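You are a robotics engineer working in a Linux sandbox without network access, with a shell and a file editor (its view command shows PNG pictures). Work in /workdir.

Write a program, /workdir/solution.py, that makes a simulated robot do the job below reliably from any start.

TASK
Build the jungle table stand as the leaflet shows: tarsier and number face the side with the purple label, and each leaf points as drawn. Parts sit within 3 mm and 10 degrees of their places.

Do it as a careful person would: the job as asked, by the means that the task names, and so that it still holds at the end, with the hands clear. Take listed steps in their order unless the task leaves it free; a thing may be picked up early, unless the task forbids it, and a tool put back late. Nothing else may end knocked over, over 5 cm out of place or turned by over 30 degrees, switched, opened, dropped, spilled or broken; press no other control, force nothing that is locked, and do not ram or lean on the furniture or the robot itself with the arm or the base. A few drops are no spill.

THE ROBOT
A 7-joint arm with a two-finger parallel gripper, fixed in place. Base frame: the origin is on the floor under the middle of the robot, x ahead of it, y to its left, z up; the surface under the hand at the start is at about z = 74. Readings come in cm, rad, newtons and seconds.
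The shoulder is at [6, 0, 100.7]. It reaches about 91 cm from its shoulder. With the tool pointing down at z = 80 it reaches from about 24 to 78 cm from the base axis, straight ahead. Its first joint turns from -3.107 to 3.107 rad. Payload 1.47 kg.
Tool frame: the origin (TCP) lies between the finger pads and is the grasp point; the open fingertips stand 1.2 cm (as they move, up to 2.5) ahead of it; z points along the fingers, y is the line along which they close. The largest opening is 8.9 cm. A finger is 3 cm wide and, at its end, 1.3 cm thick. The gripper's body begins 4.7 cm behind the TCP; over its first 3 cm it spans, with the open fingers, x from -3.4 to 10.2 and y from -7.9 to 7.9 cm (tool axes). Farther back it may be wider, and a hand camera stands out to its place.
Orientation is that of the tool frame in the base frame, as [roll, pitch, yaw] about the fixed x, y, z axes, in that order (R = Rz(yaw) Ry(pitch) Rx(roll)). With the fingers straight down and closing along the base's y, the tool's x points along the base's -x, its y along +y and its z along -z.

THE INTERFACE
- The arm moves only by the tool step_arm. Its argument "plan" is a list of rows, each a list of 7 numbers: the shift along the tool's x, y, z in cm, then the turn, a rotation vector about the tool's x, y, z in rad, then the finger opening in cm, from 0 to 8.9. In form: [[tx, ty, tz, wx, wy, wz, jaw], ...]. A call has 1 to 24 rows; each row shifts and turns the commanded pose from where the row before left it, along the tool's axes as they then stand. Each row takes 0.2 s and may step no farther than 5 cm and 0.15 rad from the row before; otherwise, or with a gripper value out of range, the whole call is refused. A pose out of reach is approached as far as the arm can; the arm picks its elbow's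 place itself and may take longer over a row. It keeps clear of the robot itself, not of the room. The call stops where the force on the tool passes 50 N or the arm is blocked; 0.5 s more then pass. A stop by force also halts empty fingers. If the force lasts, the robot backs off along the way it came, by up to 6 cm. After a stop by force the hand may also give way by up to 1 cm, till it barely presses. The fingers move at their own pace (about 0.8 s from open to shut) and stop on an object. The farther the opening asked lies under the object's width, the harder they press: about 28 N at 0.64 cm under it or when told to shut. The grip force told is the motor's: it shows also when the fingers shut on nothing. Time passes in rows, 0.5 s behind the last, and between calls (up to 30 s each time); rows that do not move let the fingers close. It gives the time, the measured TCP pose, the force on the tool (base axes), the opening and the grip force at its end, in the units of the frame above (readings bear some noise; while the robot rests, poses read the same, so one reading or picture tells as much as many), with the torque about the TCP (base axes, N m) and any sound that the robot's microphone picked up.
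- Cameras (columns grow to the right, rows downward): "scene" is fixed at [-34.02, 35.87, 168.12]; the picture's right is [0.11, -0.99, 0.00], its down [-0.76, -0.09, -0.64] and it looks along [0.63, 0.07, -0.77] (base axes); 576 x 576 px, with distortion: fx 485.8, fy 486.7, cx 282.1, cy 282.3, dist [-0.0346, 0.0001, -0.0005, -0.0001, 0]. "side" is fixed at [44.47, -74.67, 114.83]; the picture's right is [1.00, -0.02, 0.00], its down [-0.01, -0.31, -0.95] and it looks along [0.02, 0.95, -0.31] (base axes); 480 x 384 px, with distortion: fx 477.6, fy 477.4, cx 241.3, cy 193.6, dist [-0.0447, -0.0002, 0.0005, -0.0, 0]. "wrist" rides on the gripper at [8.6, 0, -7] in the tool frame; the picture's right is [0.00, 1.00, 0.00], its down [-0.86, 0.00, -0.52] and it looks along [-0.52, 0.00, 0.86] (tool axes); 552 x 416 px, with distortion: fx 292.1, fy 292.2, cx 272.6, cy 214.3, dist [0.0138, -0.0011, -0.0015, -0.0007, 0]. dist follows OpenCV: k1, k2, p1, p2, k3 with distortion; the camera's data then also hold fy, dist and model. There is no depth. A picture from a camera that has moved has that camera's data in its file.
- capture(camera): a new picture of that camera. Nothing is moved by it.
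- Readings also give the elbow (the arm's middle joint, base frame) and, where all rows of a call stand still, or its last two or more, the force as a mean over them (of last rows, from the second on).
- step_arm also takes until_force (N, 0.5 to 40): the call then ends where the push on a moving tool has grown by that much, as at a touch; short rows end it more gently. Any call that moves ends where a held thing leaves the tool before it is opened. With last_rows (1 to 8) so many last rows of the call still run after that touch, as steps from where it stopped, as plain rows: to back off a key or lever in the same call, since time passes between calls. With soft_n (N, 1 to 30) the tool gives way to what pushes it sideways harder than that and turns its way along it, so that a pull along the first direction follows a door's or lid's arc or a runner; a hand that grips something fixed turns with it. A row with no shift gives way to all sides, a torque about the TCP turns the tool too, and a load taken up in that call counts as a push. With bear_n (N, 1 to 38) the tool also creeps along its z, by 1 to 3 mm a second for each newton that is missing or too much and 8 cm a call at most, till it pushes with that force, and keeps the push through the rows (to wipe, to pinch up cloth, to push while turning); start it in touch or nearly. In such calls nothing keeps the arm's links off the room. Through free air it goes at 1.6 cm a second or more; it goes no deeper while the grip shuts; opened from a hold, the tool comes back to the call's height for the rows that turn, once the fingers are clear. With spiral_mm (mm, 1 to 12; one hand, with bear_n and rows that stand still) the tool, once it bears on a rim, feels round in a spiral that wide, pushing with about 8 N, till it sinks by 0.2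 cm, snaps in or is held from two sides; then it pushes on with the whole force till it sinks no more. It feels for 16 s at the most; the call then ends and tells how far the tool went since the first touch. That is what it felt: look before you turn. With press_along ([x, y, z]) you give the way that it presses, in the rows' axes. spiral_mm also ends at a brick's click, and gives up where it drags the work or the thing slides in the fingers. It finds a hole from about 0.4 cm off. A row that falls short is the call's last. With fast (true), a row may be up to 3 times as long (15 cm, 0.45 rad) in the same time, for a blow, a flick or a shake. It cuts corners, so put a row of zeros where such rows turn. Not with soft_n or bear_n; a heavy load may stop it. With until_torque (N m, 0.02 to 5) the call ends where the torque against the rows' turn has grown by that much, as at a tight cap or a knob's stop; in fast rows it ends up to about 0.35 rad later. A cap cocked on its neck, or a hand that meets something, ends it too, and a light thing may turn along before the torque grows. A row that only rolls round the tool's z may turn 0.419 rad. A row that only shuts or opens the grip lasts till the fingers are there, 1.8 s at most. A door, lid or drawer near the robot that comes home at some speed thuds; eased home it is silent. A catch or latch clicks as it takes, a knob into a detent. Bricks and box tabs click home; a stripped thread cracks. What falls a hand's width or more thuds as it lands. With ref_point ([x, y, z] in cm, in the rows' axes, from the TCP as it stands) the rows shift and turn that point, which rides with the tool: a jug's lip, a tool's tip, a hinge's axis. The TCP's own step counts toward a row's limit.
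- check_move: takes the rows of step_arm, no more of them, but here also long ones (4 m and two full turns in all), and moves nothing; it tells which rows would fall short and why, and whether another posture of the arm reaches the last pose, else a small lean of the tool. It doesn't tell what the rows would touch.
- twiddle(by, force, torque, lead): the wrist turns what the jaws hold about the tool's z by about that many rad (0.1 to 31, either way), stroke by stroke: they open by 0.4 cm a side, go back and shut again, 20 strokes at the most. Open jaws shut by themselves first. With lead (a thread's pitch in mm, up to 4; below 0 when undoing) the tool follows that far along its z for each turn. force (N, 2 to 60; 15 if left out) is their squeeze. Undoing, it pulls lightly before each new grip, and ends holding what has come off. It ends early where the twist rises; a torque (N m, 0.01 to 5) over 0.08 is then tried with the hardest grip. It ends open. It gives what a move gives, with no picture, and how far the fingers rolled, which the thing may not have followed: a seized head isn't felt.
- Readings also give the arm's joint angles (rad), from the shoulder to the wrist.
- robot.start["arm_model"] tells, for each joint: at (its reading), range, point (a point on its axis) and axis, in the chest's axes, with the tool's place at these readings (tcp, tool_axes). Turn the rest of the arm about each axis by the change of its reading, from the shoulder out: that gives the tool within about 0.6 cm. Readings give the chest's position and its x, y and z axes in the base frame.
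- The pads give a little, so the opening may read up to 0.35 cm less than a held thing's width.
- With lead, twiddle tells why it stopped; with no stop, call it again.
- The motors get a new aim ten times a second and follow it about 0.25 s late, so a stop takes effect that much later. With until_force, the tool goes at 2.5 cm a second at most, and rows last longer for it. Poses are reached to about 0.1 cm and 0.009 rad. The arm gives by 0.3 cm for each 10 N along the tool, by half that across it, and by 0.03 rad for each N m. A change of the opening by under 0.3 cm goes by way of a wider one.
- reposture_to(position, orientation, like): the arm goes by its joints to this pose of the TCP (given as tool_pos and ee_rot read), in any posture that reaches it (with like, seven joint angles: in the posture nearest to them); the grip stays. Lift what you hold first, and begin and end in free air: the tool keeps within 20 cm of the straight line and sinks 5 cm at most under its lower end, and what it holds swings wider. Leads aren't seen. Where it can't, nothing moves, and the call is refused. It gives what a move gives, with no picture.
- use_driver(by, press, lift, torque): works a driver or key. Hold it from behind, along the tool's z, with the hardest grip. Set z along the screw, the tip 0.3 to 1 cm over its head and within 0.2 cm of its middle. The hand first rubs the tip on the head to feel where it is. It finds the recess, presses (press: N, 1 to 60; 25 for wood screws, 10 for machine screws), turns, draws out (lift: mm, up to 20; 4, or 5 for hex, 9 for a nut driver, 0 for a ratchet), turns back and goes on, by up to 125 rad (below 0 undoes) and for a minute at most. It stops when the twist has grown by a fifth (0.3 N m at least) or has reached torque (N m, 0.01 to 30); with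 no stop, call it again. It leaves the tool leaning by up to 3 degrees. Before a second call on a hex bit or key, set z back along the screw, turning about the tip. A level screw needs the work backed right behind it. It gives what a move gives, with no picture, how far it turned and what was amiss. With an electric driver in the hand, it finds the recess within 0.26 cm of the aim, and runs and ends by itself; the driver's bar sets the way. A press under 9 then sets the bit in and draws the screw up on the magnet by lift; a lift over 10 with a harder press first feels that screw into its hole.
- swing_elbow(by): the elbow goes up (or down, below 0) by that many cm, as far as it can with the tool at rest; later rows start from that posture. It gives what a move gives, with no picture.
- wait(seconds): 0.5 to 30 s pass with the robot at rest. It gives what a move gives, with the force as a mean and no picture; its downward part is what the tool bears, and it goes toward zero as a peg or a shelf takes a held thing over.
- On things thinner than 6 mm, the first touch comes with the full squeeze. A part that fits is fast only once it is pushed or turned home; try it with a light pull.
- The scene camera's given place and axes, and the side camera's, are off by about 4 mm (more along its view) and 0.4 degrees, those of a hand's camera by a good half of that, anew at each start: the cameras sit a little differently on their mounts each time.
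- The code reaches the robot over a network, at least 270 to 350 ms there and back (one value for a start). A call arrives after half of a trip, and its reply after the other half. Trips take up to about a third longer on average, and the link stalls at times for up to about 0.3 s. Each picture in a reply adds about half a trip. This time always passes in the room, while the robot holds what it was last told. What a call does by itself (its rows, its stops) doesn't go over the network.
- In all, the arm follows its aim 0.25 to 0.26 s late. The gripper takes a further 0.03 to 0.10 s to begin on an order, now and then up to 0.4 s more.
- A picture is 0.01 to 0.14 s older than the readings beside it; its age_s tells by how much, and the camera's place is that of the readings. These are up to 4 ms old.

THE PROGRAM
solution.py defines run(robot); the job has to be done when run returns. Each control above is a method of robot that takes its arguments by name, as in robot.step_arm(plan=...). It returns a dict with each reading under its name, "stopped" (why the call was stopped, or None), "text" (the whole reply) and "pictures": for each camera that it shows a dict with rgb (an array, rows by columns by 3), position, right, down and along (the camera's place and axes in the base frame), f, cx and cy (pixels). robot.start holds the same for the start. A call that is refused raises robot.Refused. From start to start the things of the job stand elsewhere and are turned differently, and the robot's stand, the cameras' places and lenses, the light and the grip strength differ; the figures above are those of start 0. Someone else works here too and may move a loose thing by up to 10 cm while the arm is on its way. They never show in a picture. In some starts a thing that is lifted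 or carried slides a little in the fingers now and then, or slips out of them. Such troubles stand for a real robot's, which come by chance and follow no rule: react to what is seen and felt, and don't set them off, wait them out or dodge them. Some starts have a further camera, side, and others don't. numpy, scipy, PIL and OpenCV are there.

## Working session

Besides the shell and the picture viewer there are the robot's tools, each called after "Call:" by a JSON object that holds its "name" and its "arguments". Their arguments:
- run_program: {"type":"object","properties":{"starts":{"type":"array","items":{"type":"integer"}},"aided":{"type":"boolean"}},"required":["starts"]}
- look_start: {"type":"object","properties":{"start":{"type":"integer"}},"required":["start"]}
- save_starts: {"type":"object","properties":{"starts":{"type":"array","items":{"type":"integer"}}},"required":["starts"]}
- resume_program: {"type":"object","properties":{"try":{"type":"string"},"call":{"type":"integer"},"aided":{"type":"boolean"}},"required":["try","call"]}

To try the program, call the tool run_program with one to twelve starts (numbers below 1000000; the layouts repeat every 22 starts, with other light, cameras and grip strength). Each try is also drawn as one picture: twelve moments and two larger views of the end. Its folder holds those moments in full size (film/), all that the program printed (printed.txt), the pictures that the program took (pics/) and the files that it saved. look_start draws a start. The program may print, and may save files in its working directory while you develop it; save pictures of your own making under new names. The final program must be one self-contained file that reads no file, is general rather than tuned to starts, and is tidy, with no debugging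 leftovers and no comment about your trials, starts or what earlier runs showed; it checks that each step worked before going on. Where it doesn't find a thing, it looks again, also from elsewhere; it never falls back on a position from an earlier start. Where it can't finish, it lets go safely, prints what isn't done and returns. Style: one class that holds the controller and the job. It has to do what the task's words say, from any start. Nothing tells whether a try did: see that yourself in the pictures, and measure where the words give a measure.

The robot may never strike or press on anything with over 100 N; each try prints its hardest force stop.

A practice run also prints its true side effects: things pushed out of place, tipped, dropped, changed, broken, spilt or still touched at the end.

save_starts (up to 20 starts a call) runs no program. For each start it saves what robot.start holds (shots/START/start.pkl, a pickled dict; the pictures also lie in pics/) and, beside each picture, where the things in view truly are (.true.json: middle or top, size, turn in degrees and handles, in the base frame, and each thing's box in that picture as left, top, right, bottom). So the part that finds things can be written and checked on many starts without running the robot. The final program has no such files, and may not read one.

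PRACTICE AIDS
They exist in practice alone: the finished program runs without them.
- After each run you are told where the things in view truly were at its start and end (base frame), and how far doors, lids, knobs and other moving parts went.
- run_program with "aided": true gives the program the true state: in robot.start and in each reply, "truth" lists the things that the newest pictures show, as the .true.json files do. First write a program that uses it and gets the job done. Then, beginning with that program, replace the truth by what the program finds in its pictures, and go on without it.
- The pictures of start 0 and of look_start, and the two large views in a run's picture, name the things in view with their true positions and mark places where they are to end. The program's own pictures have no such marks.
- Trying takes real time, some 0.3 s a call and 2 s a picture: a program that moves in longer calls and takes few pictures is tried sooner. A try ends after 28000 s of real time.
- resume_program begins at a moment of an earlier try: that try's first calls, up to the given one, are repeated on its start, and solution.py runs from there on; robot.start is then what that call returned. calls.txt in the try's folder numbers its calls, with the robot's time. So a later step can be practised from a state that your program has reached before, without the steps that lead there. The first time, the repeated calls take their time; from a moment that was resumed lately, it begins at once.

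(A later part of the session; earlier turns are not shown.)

```bash
cd /workdir && ls -la . src dev && cat src/a_geo.py
```

```text
.:
total 68
drwxr-xr-x  9 agent agent  4096 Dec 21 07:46 .
drwxr-xr-x 22 root  root   4096 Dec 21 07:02 ..
drwxr-xr-x  2 agent agent  4096 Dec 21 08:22 dev
drwxr-xr-x  2 agent agent  4096 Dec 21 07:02 pics
drwxr-xr-x 30 agent agent  4096 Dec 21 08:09 runs
drwxr-xr-x 42 agent agent  4096 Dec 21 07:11 shots
-rw-r--r--  1 agent agent 24942 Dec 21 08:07 solution.py
drwxr-xr-x  2 agent agent  4096 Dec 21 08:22 src
drwxr-xr-x  3 agent agent  4096 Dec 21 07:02 start0
drwxr-xr-x  2 agent agent  4096 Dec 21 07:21 v

dev:
total 148
drwxr-xr-x 2 agent agent  4096 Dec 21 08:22 .
drwxr-xr-x 9 agent agent  4096 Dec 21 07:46 ..
-rw-r--r-- 1 agent agent 25972 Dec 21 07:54 ba.pkl
-rw-r--r-- 1 agent agent  1742 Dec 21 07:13 base0.py
-rw-r--r-- 1 agent agent  3072 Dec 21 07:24 base1.py
-rw-r--r-- 1 agent agent   850 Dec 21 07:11 cam.py
-rw-r--r-- 1 agent agent   684 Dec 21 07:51 colours.py
-rw-r--r-- 1 agent agent   372 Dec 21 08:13 data.py
-rw-r--r-- 1 agent agent  5064 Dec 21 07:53 fitshape.py
-rw-r--r-- 1 agent agent  3849 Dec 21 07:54 fitted.json
-rw-r--r-- 1 agent agent  2075 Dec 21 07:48 lib.py
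-rw-r--r-- 1 agent agent   423 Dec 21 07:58 make.py
-rw-r--r-- 1 agent agent  4443 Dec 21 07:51 shapes.py
-rw-r--r-- 1 agent agent   526 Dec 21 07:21 sheet.py
-rw-r--r-- 1 agent agent  1660 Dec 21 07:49 showfit.py
-rw-r--r-- 1 agent agent   923 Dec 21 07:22 t1.py
-rw-r--r-- 1 agent agent  1014 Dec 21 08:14 t10.py
-rw-r--r-- 1 agent agent   449 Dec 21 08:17 t11.py
-rw-r--r-- 1 agent agent   304 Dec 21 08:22 t12.py
-rw-r--r-- 1 agent agent  1485 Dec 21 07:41 t2.py
-rw-r--r-- 1 agent agent   228 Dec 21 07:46 t3.py
-rw-r--r-- 1 agent agent   607 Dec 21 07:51 t4.py
-rw-r--r-- 1 agent agent  1003 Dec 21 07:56 t5.py
-rw-r--r-- 1 agent agent  1157 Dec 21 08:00 t6.py
-rw-r--r-- 1 agent agent   872 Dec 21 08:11 t7.py
-rw-r--r-- 1 agent agent   361 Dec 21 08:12 t8.py
-rw-r--r-- 1 agent agent   778 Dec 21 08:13 t9.py
-rw-r--r-- 1 agent agent  1032 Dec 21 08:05 x_move.py
-rw-r--r-- 1 agent agent   493 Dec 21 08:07 x_survey.py

src:
total 56
drwxr-xr-x 2 agent agent  4096 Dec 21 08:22 .
drwxr-xr-x 9 agent agent  4096 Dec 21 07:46 ..
-rw-r--r-- 1 agent agent  8021 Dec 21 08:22 a_geo.py
-rw-r--r-- 1 agent agent 11222 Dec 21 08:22 b_vis.py
-rw-r--r-- 1 agent agent 14486 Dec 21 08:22 c_find.py
-rw-r--r-- 1 agent agent  9498 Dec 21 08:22 d_plan.py
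"""Builds the jungle table stand, step by step as its leaflet shows.

Each part is known by its shape and colours. The hand's camera finds it, measures it
on the table and again in the fingers, and checks it once it sits on its peg.
Lengths are in cm and angles in rad; a pose is a 4 x 4 matrix.
"""
from functools import lru_cache
from itertools import combinations, permutations, product
from types import SimpleNamespace as Record

import cv2
import numpy as np
from scipy.spatial import ConvexHull, cKDTree
from scipy.spatial.transform import Rotation

# ---------------------------------------------------------------- poses

UP = np.array([0.0, 0.0, 1.0])


def unit(v):
    v = np.asarray(v, float)
    return v / np.maximum(np.linalg.norm(v, axis=-1, keepdims=True), 1e-12)


def wrap(angle, period=2 * np.pi):
    return (angle + period / 2) % period - period / 2


def shift(x=0.0, y=0.0, z=0.0):
    pose = np.eye(4)
    pose[:3, 3] = x, y, z
    return pose


def turn(x=0.0, y=0.0, z=0.0):
    """The pose that turns by a rotation vector."""
    pose = np.eye(4)
    pose[:3, :3] = cv2.Rodrigues(np.array([x, y, z], float))[0]
    return pose


def inverse(pose):
    back = np.eye(4)
    back[:3, :3] = pose[:3, :3].T
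    back[:3, 3] = -pose[:3, :3].T @ pose[:3, 3]
    return back


def carry(pose, points):
    return np.asarray(points, float) @ pose[:3, :3].T + pose[:3, 3]


def rotation_of(pose):
    return Rotation.from_matrix(pose[:3, :3]).as_rotvec()


def heading(pose):
    return np.arctan2(pose[1, 0] - pose[0, 1], pose[0, 0] + pose[1, 1])


def tilt_of(pose):
    return np.arccos(np.clip(pose[2, 2], -1, 1))


def angle_between(one, two):
    return np.linalg.norm(rotation_of(inverse(one) @ two))


def raised(pose, by):
    return shift(z=by) @ pose


def nudge(pose, step, about):
    """The pose, shifted by step[:3] and turned by step[3:] about a point."""
    return shift(*(about + step[:3])) @ turn(*step[3:]) @ shift(*-about) @ pose


# ---------------------------------------------------------------- shapes of the parts

def box(x0, x1, y0, y1, z0, z1):
    return np.array([[x, y, z] for x in (x0, x1) for y in (y0, y1) for z in (z0, z1)], float)


def lathe(*rings, oval=1.0, sides=28):
    """Rings of (radius, height) round the z axis."""
    a = np.arange(sides) * 2 * np.pi / sides
    return np.vstack([np.c_[r * np.cos(a), oval * r * np.sin(a), np.full(sides, z)] for r, z in rings])


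def peg(width, foot, top, bevel, x=0.0, y=0.0):
    a, b = width / 2, width / 2 - bevel
    return np.vstack([box(-a, a, -a, a, foot, top - bevel), box(-b, b, -b, b, foot, top)]) + [x, y, 0]


def rod(start, end, radius, end_radius=None):
    axis = np.subtract(end, start)
    swing = unit(np.cross(UP, axis)) * np.arccos(unit(axis)[2])
    rings = (radius, 0), (end_radius or radius, np.linalg.norm(axis))
    return carry(shift(*start) @ turn(*swing), lathe(*rings, sides=16))


def blade(root, tip, width, thick, belly, full, part=(0.0, 1.0)):
    """A pointed leaf from root to tip, both given as (x, z)."""
    t = np.linspace(*part, 15)
    half = width / 2 * np.sin(np.pi * t ** belly).clip(1e-3) ** full
    dx, dz = np.subtract(tip, root)
    flat = np.vstack([np.c_[t * np.hypot(dx, dz), side * half, np.full(len(t), z)]
                      for side in (-1, 1) for z in (-thick / 2, thick / 2)])
    return carry(shift(root[0], 0, root[1]) @ turn(y=-np.arctan2(dz, dx)), flat)


def mirrored(*solids):
    return [(colour, points * [side, 1, 1]) for colour, points in solids for side in (1, -1)]


def around(count, *solids):
    return [(colour, carry(turn(z=2 * np.pi * k / count), points)) for colour, points in solids for k in range(count)]


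def slab(outline, y0, y1):
    """A plate, mirrored about x = 0, from (x, z) points."""
    return np.array([[side * x, y, z] for x, z in outline for side in (1, -1) for y in (y0, y1)], float)


#SHAPES


def build(solids):
    """Turns convex solids into what is needed to draw them and to find their edges."""
    pieces, samples = [], []
    for colour, points in solids:
        hull = ConvexHull(points)
        corners = points[hull.vertices]
        middle = (corners.max(0) + corners.min(0)) / 2
        pieces.append(Record(colour=colour, corners=corners, middle=middle,
                             radius=np.linalg.norm(corners - middle, axis=1).max(),
                             planes=np.unique(hull.equations.round(6), axis=0)))
        for face, others in enumerate(hull.neighbors):
            for k, other in enumerate(others):
                one, two = hull.equations[[face, other], :3]
                if other < face or one @ two > 0.99999:
                    continue
                a, b = points[np.delete(hull.simplices[face], k)]
                length = np.linalg.norm(b - a)
                count = max(1, round(length / 0.22))
                samples += [[*(a + (b - a) * (i + 0.5) / count), *((b - a) / length), *one, *two,
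                             length / count, len(pieces) - 1] for i in range(count)]
    samples = np.array(samples)
    corners = np.vstack([p.corners for p in pieces])
    middle = (corners.max(0) + corners.min(0)) / 2
    return Record(pieces=pieces, corners=corners, middle=middle,
                  radius=np.linalg.norm(corners - middle, axis=1).max(),
                  point=samples[:, :3], along=samples[:, 3:6], one=samples[:, 6:9], two=samples[:, 9:12],
                  length=samples[:, 12], piece=samples[:, 13].astype(int))


@lru_cache(None)
def shape_of(kind):
    return build(SHAPES['plinth'][1:] if kind == 'pegs' else SHAPES[kind])


@lru_cache(None)
def skin_of(kind):
    """Points all over the surface of a part."""
    spacing = 0.8 if kind == 'plinth' else 0.4
    points = []
    for _, solid in SHAPES[kind]:
        for a, b, c in solid[ConvexHull(solid).simplices]:
            count = int(max(np.linalg.norm([b - a, c - a, c - b], axis=1)) / spacing) + 1
            i, j = np.triu_indices(count + 1)
            points.append(a + np.outer(i, b - a) / count + np.outer(j - i, c - a) / count)
    points = np.vstack(points)
    points = points[np.argsort(-np.linalg.norm(points - shape_of(kind).middle, axis=1))]
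    return points[np.unique(np.round(points / spacing), axis=0, return_index=True)[1]]


# How many times in a full turn each part looks the same.
FOLD = {'cane': 4, 'stump': 4, 'crown': 4, 'flower': 6, 'sign': 2, 'ear': 1, 'head': 1, 'body': 1, 'leaf': 1}


def spins(count, fold=1):
    return [turn(z=2 * np.pi * k / count / fold) for k in range(count)]


def grounded(kind, pose, level):
    return raised(pose, level - carry(pose, shape_of(kind).corners)[:, 2].min())


@lru_cache(None)
def leans_of(kind, lying):
    """The ways in which a part may stand, and if asked also lie, on a level surface."""
    downs = [-UP, turn(y=-0.36)[:3, :3] @ -UP] if kind == 'leaf' else [-UP]
    if lying:
        solids = [points for _, points in SHAPES[kind]]
        centre = np.average([points.mean(0) for points in solids], 0, [ConvexHull(p).volume for p in solids])
        planes = ConvexHull(np.vstack(solids)).equations
        height = -(planes[:, :3] @ centre + planes[:, 3])
        overhang = ((centre + planes[:, :3] * height[:, None]) @ planes[:, :3].T + planes[:, 3]).max(1)
        for k in np.argsort(height):
            twins = np.array([carry(spin, planes[k, :3]) for spin in spins(FOLD[kind])])
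            if overhang[k] < 0.03 and (twins @ np.transpose(downs)).max() < 0.88:
                downs.append(planes[k, :3])
    return [turn(*unit(np.cross(down, -UP) + [1e-9, 0, 0]) * np.arccos(np.clip(-down[2], -1, 1))) for down in downs]


@lru_cache(None)
def rests_of(kind, lying):
    """All those ways, turned to every side, on the level z = 0."""
    upright = spins({'leaf': 18, 'flower': 1, 'cane': 1, 'stump': 1}.get(kind, 12 // FOLD[kind]), FOLD[kind])
    return [grounded(kind, spin @ lean, 0) for lean in leans_of(kind, lying)
            for spin in (upright if tilt_of(lean) < 0.4 else spins(14))]
```

```bash
cd /workdir && cat src/b_vis.py
```

```text
# ---------------------------------------------------------------- pictures

#COLOURS
NAMES = list(COLOURS)
TINT = np.array([COLOURS[name][:2] for name in NAMES])
SPREAD = np.array([COLOURS[name][2:4] for name in NAMES])
HAND = len(NAMES)
OPPONENTS = np.array([[1.0, -1.0, 0.0], [0.5, 0.5, -1.0], [0.17, 0.17, 0.17]], np.float32).T


def tint(rgb):
    """Red against green and yellow against blue, whatever the brightness."""
    return rgb @ OPPONENTS[:, :2] / (rgb.sum(-1, keepdims=True) + 10)


def unlikeness(tints, colour):
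    """By how many spreads the tints differ from a colour, along it and across it."""
    way = unit(TINT[colour])
    off = tints - TINT[colour]
    along = off[..., 0] * way[..., 0] + off[..., 1] * way[..., 1]
    across = off[..., 1] * way[..., 0] - off[..., 0] * way[..., 1]
    return np.hypot(along / SPREAD[colour, 0], across / SPREAD[colour, 1])


def camera_pose(picture):
    axes = np.array([picture['right'], picture['down'], picture['along']], float).T
    return shift(*picture['position']) @ turn(*Rotation.from_matrix(axes).as_rotvec())


def make_view(picture, pose, white):
    return Record(rgb=picture['rgb'].astype(np.float32) / np.float32(white), pose=pose, hand=[], likeness=None,
                  focal=np.array([picture['f'], picture.get('fy', picture['f'])], float),
                  centre=np.array([picture['cx'], picture['cy']], float),
                  lens=np.array(picture.get('dist', np.zeros(5)), float))


def project(view, points):
    """Pixels and depths of points."""
    local = (points - view.pose[:3, 3]) @ view.pose[:3, :3]
    depth = local[..., 2]
    x, y = np.moveaxis(local[..., :2] / np.maximum(depth, 0.5)[..., None], -1, 0).clip(-3, 3)
    k1, k2, p1, p2, k3 = view.lens
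    r = np.minimum(x * x + y * y, 3)
    bulge = 1 + r * (k1 + r * (k2 + r * k3))
    bent = np.stack([x * bulge + 2 * p1 * x * y + p2 * (r + 2 * x * x),
                     y * bulge + 2 * p2 * x * y + p1 * (r + 2 * y * y)], -1)
    return bent * view.focal + view.centre, depth


def sight_lines(view, pixels):
    bent = (np.asarray(pixels, float).reshape(-1, 1, 2) - view.centre) / view.focal
    flat = cv2.undistortPoints(bent, np.eye(3), view.lens).reshape(-1, 2)
    return unit(np.c_[flat, np.ones(len(flat))] @ view.pose[:3, :3].T)


def on_level(view, pixels, z):
    lines = sight_lines(view, pixels)
    return view.pose[:3, 3] + lines * ((z - view.pose[2, 3]) / np.minimum(lines[:, 2:], -1e-3))


def in_frame(view, pixels, margin):
    size = np.array(view.rgb.shape[1::-1])
    return ((pixels >= margin) & (pixels <= size - 1 - margin)).all(-1)


def pick_pixels(image, pixels):
    pixels = pixels.astype(np.float32)
    return cv2.remap(image, pixels[..., 0], pixels[..., 1], cv2.INTER_LINEAR, borderMode=cv2.BORDER_REPLICATE)


# ---------------------------------------------------------------- fitting a shape to its edges

def first_hits(eye, lines, things):
    """For each sight line the depth, colour, normal, thing and piece that it meets first."""
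    count = len(lines)
    hit = Record(depth=np.full(count, np.inf), colour=np.full(count, -1), normal=np.zeros((count, 3)),
                 thing=np.full(count, -1), piece=np.full(count, -1))
    for t, (shape, pose) in enumerate(things):
        start, ways = carry(inverse(pose), eye), lines @ pose[:3, :3]

        def passing(ball):
            to = ball.middle - start
            return np.flatnonzero(to @ to - (ways @ to) ** 2 < ball.radius ** 2)

        for p, piece in enumerate(shape.pieces if len(passing(shape)) else []):
            near = passing(piece)
            slope = ways[near] @ piece.planes[:, :3].T + 1e-12
            reach = -(piece.planes[:, :3] @ start + piece.planes[:, 3]) / slope
            entry = np.where(slope < 0, reach, -np.inf)
            face = entry.argmax(1)
            depth = entry[np.arange(len(near)), face]
            met = (depth > 0) & (depth < np.where(slope > 0, reach, np.inf).min(1)) & (depth < hit.depth[near])
            rows = near[met]
            hit.depth[rows], hit.thing[rows], hit.piece[rows] = depth[met], t, p
            hit.colour[rows] = NAMES.index(piece.colour) if piece.colour in COLOURS else HAND
            hit.normal[rows] = piece.planes[face[met], :3] @ pose[:3, :3].T
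    return hit


def outline(shape, pose, view, others=()):
    """The edge points of a shape that a view should show, with the colours on both sides."""
    eye = view.pose[:3, 3]
    sight = unit(shape.point - carry(inverse(pose), eye))
    one, two = (sight * shape.one).sum(1), (sight * shape.two).sum(1)
    rim = one * two < 0
    crease = (one < -0.15) & (two < -0.15) & ((shape.one * shape.two).sum(1) < 0.6)
    index = np.flatnonzero(rim | crease)
    out = unit(np.cross(sight[index], shape.along[index]))
    out *= np.where((out * (shape.one + shape.two)[index]).sum(1) < 0, -1, 1)[:, None]
    point, out = carry(pose, shape.point[index]), out @ pose[:3, :3].T
    count = len(index)
    lines = unit(np.vstack([point - 0.04 * out, point + 0.1 * out]) - eye)
    hit = first_hits(eye, lines, [(shape, pose), *others, *view.hand])
    inner, outer = slice(0, count), slice(count, None)
    behind = hit.depth[outer] - np.linalg.norm(point - eye, axis=1)
    bent = (hit.normal[inner] * hit.normal[outer]).sum(1) < 0.7
    marked = (hit.colour[inner] != hit.colour[outer]) | (behind > 0.6) | bent
    pixel, depth = project(view, point)
    keep = ((hit.thing[inner] == 0) & (hit.piece[inner] == shape.piece[index]) & marked & (behind > -0.45)
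            & (hit.colour[outer] != HAND) & in_frame(view, pixel, 5) & (depth > 3))
    span = shape.length[index] * np.linalg.norm(np.cross(sight[index], shape.along[index]), axis=1)
    return Record(index=index[keep], local=shape.point[index[keep]], out=(out @ pose[:3, :3])[keep],
                  inner=hit.colour[inner][keep], outer=hit.colour[outer][keep],
                  weight=np.minimum(span * view.focal[0] / depth.clip(3) / 4, 1)[keep])


def find_edges(line, pose, view, reach):
    """How many pixels outside each outline point its edge lies, and how clearly it shows."""
    point = carry(pose, line.local)
    pixel, depth = project(view, point)
    local = (point - view.pose[:3, 3]) @ view.pose[:3, :3]
    out = line.out @ pose[:3, :3].T
    pull = out * (view.focal[0] / depth.clip(1))[:, None]
    normal = unit((out @ view.pose[:3, :2]))
    stretch = np.linalg.norm(np.c_[normal, -(normal * local[:, :2]).sum(1) / depth.clip(1)], axis=1)
    offsets = np.arange(-reach - 2.5, reach + 2.51, 0.5)
    across = normal[:, ::-1] * [1, -1]
    profile = sum(pick_pixels(view.rgb, (pixel + side * across)[:, None] + offsets[:, None] * normal[:, None])
                  for side in (-1, 0, 1)) / 3
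    inside = (profile[:, :-10] + profile[:, 1:-9] + profile[:, 2:-8]) / 3
    outside = (profile[:, 10:] + profile[:, 9:-1] + profile[:, 8:-2]) / 3
    slope = np.linalg.norm((profile[:, 2:] - profile[:, :-2]) @ OPPONENTS, axis=2)
    slope = (slope[:, :-2] + 2 * slope[:, 1:-1] + slope[:, 2:]) / 4
    before, here, after = slope[:, 2:-4], slope[:, 3:-3], slope[:, 4:-2]
    first, second = tint(inside), tint(outside)
    contrast = (np.linalg.norm(first - second, axis=2) / 0.12
                + np.abs(np.log((inside.sum(2) + 10) / (outside.sum(2) + 10))) / 0.9)
    own = 1 / (1 + (unlikeness(first, line.inner[:, None]) / 3.5) ** 4)
    known = (line.outer >= 0)[:, None]
    other = np.where(known, 1 / (1 + (unlikeness(second, line.outer.clip(0)[:, None]) / 3.5) ** 4),
                     1 - 0.6 / (1 + (unlikeness(second, line.inner[:, None]) / 2.5) ** 4))
    clear = np.tanh(contrast) * own * (0.3 + 0.7 * other) * ((here >= before) & (here > after))
    best = (clear * np.exp(-0.5 * (offsets[5:-5] / (0.8 * reach)) ** 2)).argmax(1)
    rows = np.arange(len(best))
    before, here, after = before[rows, best], here[rows, best], after[rows, best]
    fine = ((before - after) / np.minimum(before - 2 * here + after, -1e-6) / 4).clip(-0.3, 0.3)
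    return Record(point=point, pull=pull * stretch[:, None], off=offsets[5:-5][best] + fine,
                  clear=clear[rows, best], weight=line.weight)


def motion_rows(edges, about):
    """How the edge points move in the picture for a small shift and turn about a point."""
    return np.c_[edges.pull, np.cross(edges.point - about, edges.pull)]


def trust(edges, rest, reach):
    return edges.weight * edges.clear / (1 + (rest / (0.3 * reach)) ** 2) / 0.7 ** 2


def fit(shape, pose, views, give, others=(), reaches=(6, 4, 3, 2, 2), anchor=None):
    """Moves a pose till the shape's outline lies on the edges in all views.

    give holds how far it may well be from the anchor: three shifts and three turns, in base axes.
    """
    anchor = pose if anchor is None else anchor
    stiff = 1 / np.square(give)
    for count, reach in enumerate(reaches):
        if count % 2 == 0:
            lines = [(outline(shape, pose, view, others), view) for view in views]
        found = [find_edges(line, pose, view, reach) for line, view in lines if len(line.index)]
        if not found:
            return Record(pose=pose, match=0.0, seen=0.0, doubt=np.array(give, float))
        edges = Record(**{key: np.concatenate([vars(e)[key] for e in found]) for key in vars(found[0])})
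        about = pose[:3, 3]
        rows = motion_rows(edges, about)
        drift = np.r_[about - anchor[:3, 3], rotation_of(pose @ inverse(anchor))]
        step = np.zeros(6)
        for scale in (2 * reach, reach, reach):
            weight = trust(edges, edges.off - rows @ step, scale)
            normal = rows.T * weight @ rows + np.diag(stiff)
            step = np.linalg.solve(normal, rows.T @ (weight * edges.off) - stiff * drift)
        pose = nudge(pose, step, about)
    close = edges.clear / (1 + ((edges.off - rows @ step) / 0.9) ** 4)
    return Record(pose=pose, match=close @ edges.weight / edges.weight.sum(), seen=edges.weight.sum(),
                  doubt=np.sqrt(np.diag(np.linalg.inv(normal))))


def fit_mount(shape, pose, views):
    """How the camera really sits on the hand, from views of one level thing from many sides."""
    stiff = 1 / np.square([3, 3, 1, 0.3, 0.3, 0.4, 0.005, 0.005, 0.005])
    given = [view.pose for view in views]
    mount = np.zeros(6)
    for reach in (8, 6, 4, 3, 2, 2):
        normal, pull = np.diag(stiff), -stiff * np.r_[0, 0, 0, mount]
        for view in views:
            line = outline(shape, pose, view)
            if len(line.index):
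                edges = find_edges(line, pose, view, reach)
                own = -motion_rows(edges, view.pose[:3, 3]).reshape(-1, 3) @ view.pose[:3, :3]
                rows = np.c_[motion_rows(edges, pose[:3, 3])[:, [0, 1, 5]], own.reshape(-1, 6)]
                weight = trust(edges, edges.off, 1.5 * reach)
                normal, pull = normal + rows.T * weight @ rows, pull + rows.T @ (weight * edges.off)
        step = np.linalg.solve(normal, pull)
        pose, mount = shift(*step[:2]) @ pose @ turn(z=step[2]), mount + step[3:]
        for view, place in zip(views, given):
            view.pose = place @ shift(*mount[:3]) @ turn(*mount[3:])
    return shift(*mount[:3]) @ turn(*mount[3:]), pose
```

```bash
cd /workdir && cat src/c_find.py
```

```text
# ---------------------------------------------------------------- finding things

TABLE = 74.0
LEAFLET = 42.0, 30.0
CELLS = np.stack(np.meshgrid(np.arange(-30.0, 110), np.arange(-100.0, 110), TABLE, indexing='ij'), -1)[:, :, 0]


def white_of(pictures):
    """The colour of the light, from the grey table."""
    rgb = np.vstack([picture['rgb'][::4, ::4].reshape(-1, 3) for picture in pictures]).astype(np.float32)
    rgb = rgb[(rgb.sum(1) > 200) & (rgb.max(1) < 245)]
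    tints, centre = tint(rgb), np.array([0.02, 0.06])
    for width in (0.06, 0.04, 0.025, 0.015):
        near = np.linalg.norm(tints - centre, axis=1) < width
        centre = np.median(tints[near], 0)
    return np.median(rgb[near] / rgb[near].mean(1, keepdims=True), 0)


def find_leaflet(views):
    """The pose of the leaning leaflet (x along its foot, z up its face) and its width, from its print."""
    sift = cv2.SIFT_create(contrastThreshold=0.03)
    marks = []
    for view in views:
        grey = view.rgb.mean(2)
        keys, codes = sift.detectAndCompute((grey * 230 / np.percentile(grey, 99)).clip(0, 255).astype(np.uint8), None)
        if len(keys) > 10:
            marks.append((view.pose[:3, 3], sight_lines(view, [key.pt for key in keys]), codes))
    points = [np.zeros((0, 3))]
    for (eye, lines, codes), (eye2, lines2, codes2) in combinations(marks, 2):
        if 8 < np.linalg.norm(eye2 - eye) < 45:
            pairs = [(a.queryIdx, a.trainIdx) for a, b in cv2.BFMatcher().knnMatch(codes, codes2, k=2)
                     if a.distance < 0.85 * b.distance]
            first, second = np.array(pairs, int).reshape(-1, 2).T
            across = np.cross(lines[first], lines2[second])
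            depth = (np.cross(eye2 - eye, lines2[second]) * across).sum(1) / ((across ** 2).sum(1) + 1e-9)
            meet = (np.abs(unit(across) @ (eye2 - eye)) < 0.5) & (depth > 10)
            points.append((eye + lines[first] * depth[:, None])[meet])
    points = np.vstack(points)
    points = points[(points[:, 2] > TABLE + 1.5) & (points[:, 2] < TABLE + 30)]
    if len(points) < 20:
        return None
    best = np.zeros(len(points), bool)
    for trio in points[np.random.default_rng(0).integers(len(points), size=(1500, 3))]:
        normal = unit(np.cross(trio[1] - trio[0], trio[2] - trio[0]))
        if 0.25 < abs(normal[2]) < 0.65:
            best = max(best, np.abs((points - trio[0]) @ normal) < 0.4, key=np.sum)
    if best.sum() < 15:
        return None
    middle = points[best].mean(0)
    normal = np.linalg.svd(points[best] - middle, full_matrices=False)[2][2]
    back = -normal * np.sign(normal[2])
    along = unit(np.cross(back, UP))
    pose = np.eye(4)
    pose[:3] = np.c_[along, back, np.cross(along, back), middle]
    spots = np.sort((points[best] - middle) @ along)
    spots = max((spots[(spots >= first) & (spots < first + LEAFLET[0])] for first in spots), key=len)
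    pose = pose @ shift((spots[0] + spots[-1]) / 2, 0, (TABLE - middle[2]) / pose[2, 2])
    half = max(LEAFLET[0] - 1.5 - (spots[-1] - spots[0]) / 2, LEAFLET[0] / 2)
    x, z = np.meshgrid(np.linspace(-half, half, 30), np.linspace(0, LEAFLET[1], 20))
    return Record(pose=pose, half=half, skin=carry(pose, np.c_[x.ravel(), np.full(x.size, -0.5), z.ravel()]))


def cell_value(grid, points):
    """What a map of the table holds at points."""
    x, y = np.moveaxis(np.round(points[..., :2] - CELLS[0, 0, :2]).astype(int), -1, 0)
    return grid[x.clip(0, grid.shape[0] - 1), y.clip(0, grid.shape[1] - 1)]


def map_table(views):
    """Two maps: where the table top is, and where it is bare."""
    seen, grey, blue = np.zeros((3, *CELLS.shape[:2]))
    for view in views:
        pixels, depth = project(view, CELLS)
        eye = view.pose[:3, 3]
        free = first_hits(eye, unit(CELLS - eye).reshape(-1, 3), view.hand).thing.reshape(seen.shape) < 0
        shown = free & in_frame(view, pixels, 2) & (depth > 5)
        rgb = pick_pixels(cv2.GaussianBlur(view.rgb, (0, 0), 1.5), pixels)
        tints, lit = tint(rgb), rgb.mean(2) > 35
        seen += shown
        grey += shown * np.where(lit, np.linalg.norm(tints - [0.005, 0.015], axis=2) < 0.045, 0.3)
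        blue += shown & lit & (tints[..., 1] < -0.04) & (np.abs(tints[..., 0] + 0.04) < 0.05)
    flat = cv2.morphologyEx(np.uint8(grey + blue > 0.55 * seen), cv2.MORPH_OPEN, np.ones((5, 5), np.uint8))
    _, labels, boxes, _ = cv2.connectedComponentsWithStats(flat)
    top = np.zeros_like(flat)
    cv2.fillConvexPoly(top, cv2.convexHull(cv2.findNonZero(np.uint8(labels == 1 + boxes[1:, 4].argmax()))), 1)
    return Record(top=top > 0, bare=(top > 0) & (grey > 0.55 * seen) & (blue < 0.3 * seen))


FAMILIES = {('leaf', 'cane', 'sprout'): ('cane', 'leaf', 'crown'), ('red',): ('flower',), ('gold',): ('sign',),
            ('fur', 'bark'): ('stump', 'body', 'head', 'ear')}
BRIGHT = [NAMES.index(name) for family in FAMILIES for name in family]


def likeness(view):
    """For each colour, a picture of how well each pixel has it. The last is for plain background."""
    if view.likeness is None:
        tints = tint(cv2.GaussianBlur(view.rgb, (0, 0), 0.6))
        strength = np.linalg.norm(tints, axis=2)
        maps = [(strength / np.linalg.norm(TINT[colour]) * 5 - 1.4).clip(name == 'marble', 1)
                / (1 + (unlikeness(tints, colour) / 2.6) ** 4) for colour, name in enumerate(NAMES)]
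        view.likeness = np.float32([*maps, 1 - np.max([maps[colour] for colour in BRIGHT], 0)])
    return view.likeness


def stencil(shape, pose, view, others=(), step=1):
    """The colour that a shape should show at each pixel round it, and the rim of background there."""
    corners = project(view, carry(pose, shape.corners))[0]
    low, high = corners.min(0).astype(int) - 4 * step, corners.max(0).astype(int) + 5 * step
    pixels = np.stack(np.meshgrid(np.arange(low[0], high[0], step), np.arange(low[1], high[1], step)), -1)
    hit = first_hits(view.pose[:3, 3], sight_lines(view, pixels), [(shape, pose), *others])
    own = (hit.thing == 0).reshape(pixels.shape[:2])
    grown = [cv2.dilate(np.uint8(own), np.ones((size, size), np.uint8)) > 0 for size in (3, 7)]
    labels = np.where(own, hit.colour.reshape(own.shape), -1)
    labels[grown[1] & ~grown[0] & (hit.thing < 0).reshape(own.shape)] = len(NAMES)
    return pixels, labels


def in_sight(shape, pose, view):
    pixel, depth = project(view, carry(pose, shape.middle))
    return 6 < depth < 70 and in_frame(view, pixel, 0)


def agreement(shape, pose, views, others=()):
    """How well the views show the shape's colours with background round it (0 to 1), and how much of it."""
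    sums = np.full((2, 2), [0, 1e-6])
    area = 0.0
    for view in views:
        if in_sight(shape, pose, view):
            scale = project(view, carry(pose, shape.middle))[1] / view.focal[0]
            step = int(shape.radius / scale / 20) + 1
            pixels, labels = stencil(shape, pose, view, [*others, *view.hand], step)
            shown = (labels >= 0) & in_frame(view, pixels, 0)
            (x, y), labels = pixels[shown].T, labels[shown]
            values = likeness(view)[labels, y, x]
            for row, which in enumerate((labels < len(NAMES), labels == len(NAMES))):
                sums[row] += step ** 2 * np.array([values[which].sum(), which.sum()])
            area = max(area, (labels < len(NAMES)).sum() * (step * scale) ** 2)
    inside, rim = sums[:, 0] / sums[:, 1]
    return Record(inside=inside, score=inside * (0.4 + 0.6 * rim), area=area)


def blobs(view, colours, table, least, most, known=()):
    """The patches of these colours over the table that no known thing explains."""
    mask = np.uint8(likeness(view)[[NAMES.index(colour) for colour in colours]].max(0) > 0.45)
    for shape, pose in known:
        for piece in shape.pieces if project(view, carry(pose, shape.corners))[1].min() > 2 else []:
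            if piece.colour != 'marble':
                hull = cv2.convexHull(np.int32(project(view, carry(pose, piece.corners))[0]))
                cv2.polylines(cv2.fillConvexPoly(mask, hull, 0), [hull], True, 0, 5)
    y, x = np.nonzero(mask)
    if len(x):
        hidden = first_hits(view.pose[:3, 3], sight_lines(view, np.c_[x, y]), view.hand).thing >= 0
        mask[y, x] = cell_value(table.top, on_level(view, np.c_[x, y], TABLE)) & ~hidden
    mask = cv2.morphologyEx(mask, cv2.MORPH_CLOSE, np.ones((3, 3), np.uint8))
    _, _, boxes, middles = cv2.connectedComponentsWithStats(mask)
    points = on_level(view, middles[1:], TABLE + 2) if len(boxes) > 1 else np.zeros((0, 3))
    scales = np.linalg.norm(points - view.pose[:3, 3], axis=1) / view.focal[0]
    return [Record(pixel=pixel, point=point, scale=scale, span=sizes[2:4].max(), area=sizes[4] * scale ** 2)
            for pixel, point, scale, sizes in zip(middles[1:], points, scales, boxes[1:])
            if least < sizes[4] * scale ** 2 < most and scale < 0.22]


def try_poses(kind, rests, view, blob, floor):
    """The best places in a patch of colour for a part, resting in each of the given ways."""
    shape = shape_of(kind)
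    step = int(shape.radius / blob.scale / 14) + 1
    slack = int(blob.span * 0.45 / step) + 2
    found = []
    for rest in rests:
        middle = carry(rest, shape.middle)
        level = floor + middle[2]
        pose = shift(*on_level(view, blob.pixel, level)[0] - middle) @ rest
        pixels, labels = stencil(shape, pose, view, step=step)
        x, y = (pixels[0, 0, k] + step * np.arange(-slack, labels.shape[1 - k] + slack) for k in (0, 1))
        window = np.ix_(y.clip(0, view.rgb.shape[0] - 1), x.clip(0, view.rgb.shape[1] - 1))
        shown = np.float32(in_frame(view, np.stack(np.meshgrid(x, y), -1), 0))
        sums = {label: cv2.matchTemplate(likeness(view)[label][window] * shown, np.float32(labels == label), cv2.TM_CCORR)
                for label in np.unique(labels[labels >= 0])}
        rim = sums.pop(len(NAMES)) / (labels == len(NAMES)).sum()
        score = sum(sums.values()) / ((labels >= 0) & (labels < len(NAMES))).sum() * (0.4 + 0.6 * rim)
        best = np.array(np.unravel_index(score.argmax(), score.shape)[::-1])
        place = on_level(view, blob.pixel + (best - slack) * step, level)[0]
        found.append(Record(kind=kind, score=score.max(), pose=shift(*place - middle) @ rest))
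    return found


def find_plinth(views, table):
    """The plinth's pose, from the pattern of its five brass pegs."""
    shape = shape_of('plinth')
    pegs = np.array([piece.middle[:2] for piece in shape.pieces[1:]]) @ [1, 1j]
    guesses = []
    for view in views:
        spots = [blob.pixel for blob in blobs(view, ('brass', 'gold'), table, 0.1, 3.5)]
        spots = on_level(view, spots, TABLE + 3.1)[:, :2] @ [1, 1j] if spots else []
        for (a, b), (i, j) in product(permutations(spots, 2), combinations(range(5), 2)):
            if abs(abs(b - a) - abs(pegs[j] - pegs[i])) < 0.5 and abs(b - a) > 7:
                spin = np.exp(1j * np.angle((b - a) / (pegs[j] - pegs[i])))
                origin = (a + b - spin * (pegs[i] + pegs[j])) / 2
                gaps = np.abs((origin + spin * pegs)[:, None] - spots).min(1)
                guesses.append((np.exp(-(gaps / 0.7) ** 2).sum(),
                                shift(origin.real, origin.imag, TABLE) @ turn(z=np.angle(spin))))
    tried = []
    for votes, pose in sorted(guesses, key=lambda guess: -guess[0]):
        if votes > 2.3 and len(tried) < 5 and all(np.abs(pose - other.start).max() > 0.8 for other in tried):
            near = [view for view in views if in_sight(shape, pose, view)]
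            result = fit(shape, pose, near, [0.5, 0.5, 0.3, 0.005, 0.005, 0.05])
            tried.append(Record(start=pose, pose=result.pose,
                                score=result.match * agreement(shape_of('pegs'), result.pose, near).score))
    best = max(tried, key=lambda guess: guess.score, default=None)
    return best.pose if best and best.score > 0.08 else None


def refine(kind, pose, views, others=()):
    """Fits a loose part to the views, and scores it by its colours and its edges."""
    shape = shape_of(kind)
    near = [view for view in views if in_sight(shape, pose, view)]
    lean = 0.2 if kind == 'leaf' or tilt_of(pose) > 0.05 else 0.03
    result = fit(shape, pose, near, [0.7, 0.7, 0.3, lean, lean, 0.3], others, reaches=(8, 6, 4, 3, 2, 2))
    seen = agreement(shape, result.pose, near, others)
    return Record(kind=kind, pose=result.pose, area=seen.area,
                  score=seen.score * min(1, 0.3 + result.match) * min(1, seen.area / 1.5))


def middle_of(thing):
    return carry(thing.pose, shape_of(thing.kind).middle)


def apart(one, two):
    return np.linalg.norm((middle_of(one) - middle_of(two))[:2])


def solids_of(things):
    return [(shape_of(thing.kind), thing.pose) for thing in things]


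def find_parts(views, table, kinds, known, lying):
    """What may be parts of these kinds beside the known things: the best first, and no two in one place."""
    sure, unsure = [], []
    for view, (colours, family) in product(views, FAMILIES.items()):
        for blob in blobs(view, colours, table, 0.9, 60, solids_of(known + sure)) if set(family) & set(kinds) else []:
            spot = on_level(view, blob.pixel, TABLE + 3.5)[0]
            on_plinth = any(thing.kind == 'plinth' and (np.abs(carry(inverse(thing.pose), spot)[:2]) < [11, 5.5]).all()
                            for thing in known)
            floors = [TABLE + 0.25, TABLE + 2.2] if lying and on_plinth else [TABLE + 0.25]
            guesses = [guess for kind, floor in product(family, floors)
                       if kind in kinds and blob.area > 0.45 * shape_of(kind).radius ** 2 * (kind != 'leaf')
                       for guess in try_poses(kind, rests_of(kind, lying), view, blob, floor) if guess.score > 0.35]
            guesses = sorted(guesses, key=lambda guess: -guess.score)[:8 if lying else 3]
            tried = [refine(guess.kind, guess.pose, views, solids_of(known + sure)) for guess in guesses]
            if tried:
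                best = max(tried, key=lambda guess: guess.score)
                (sure if best.score > 0.62 else unsure).append(best)
    found = []
    for guess in sorted(sure + unsure, key=lambda guess: -guess.score):
        if (guess.score > 0.3 and cell_value(table.top, middle_of(guess))
                and all(apart(guess, other) > 2 for other in known + found if other.kind != 'plinth')):
            found.append(guess)
    return found
```

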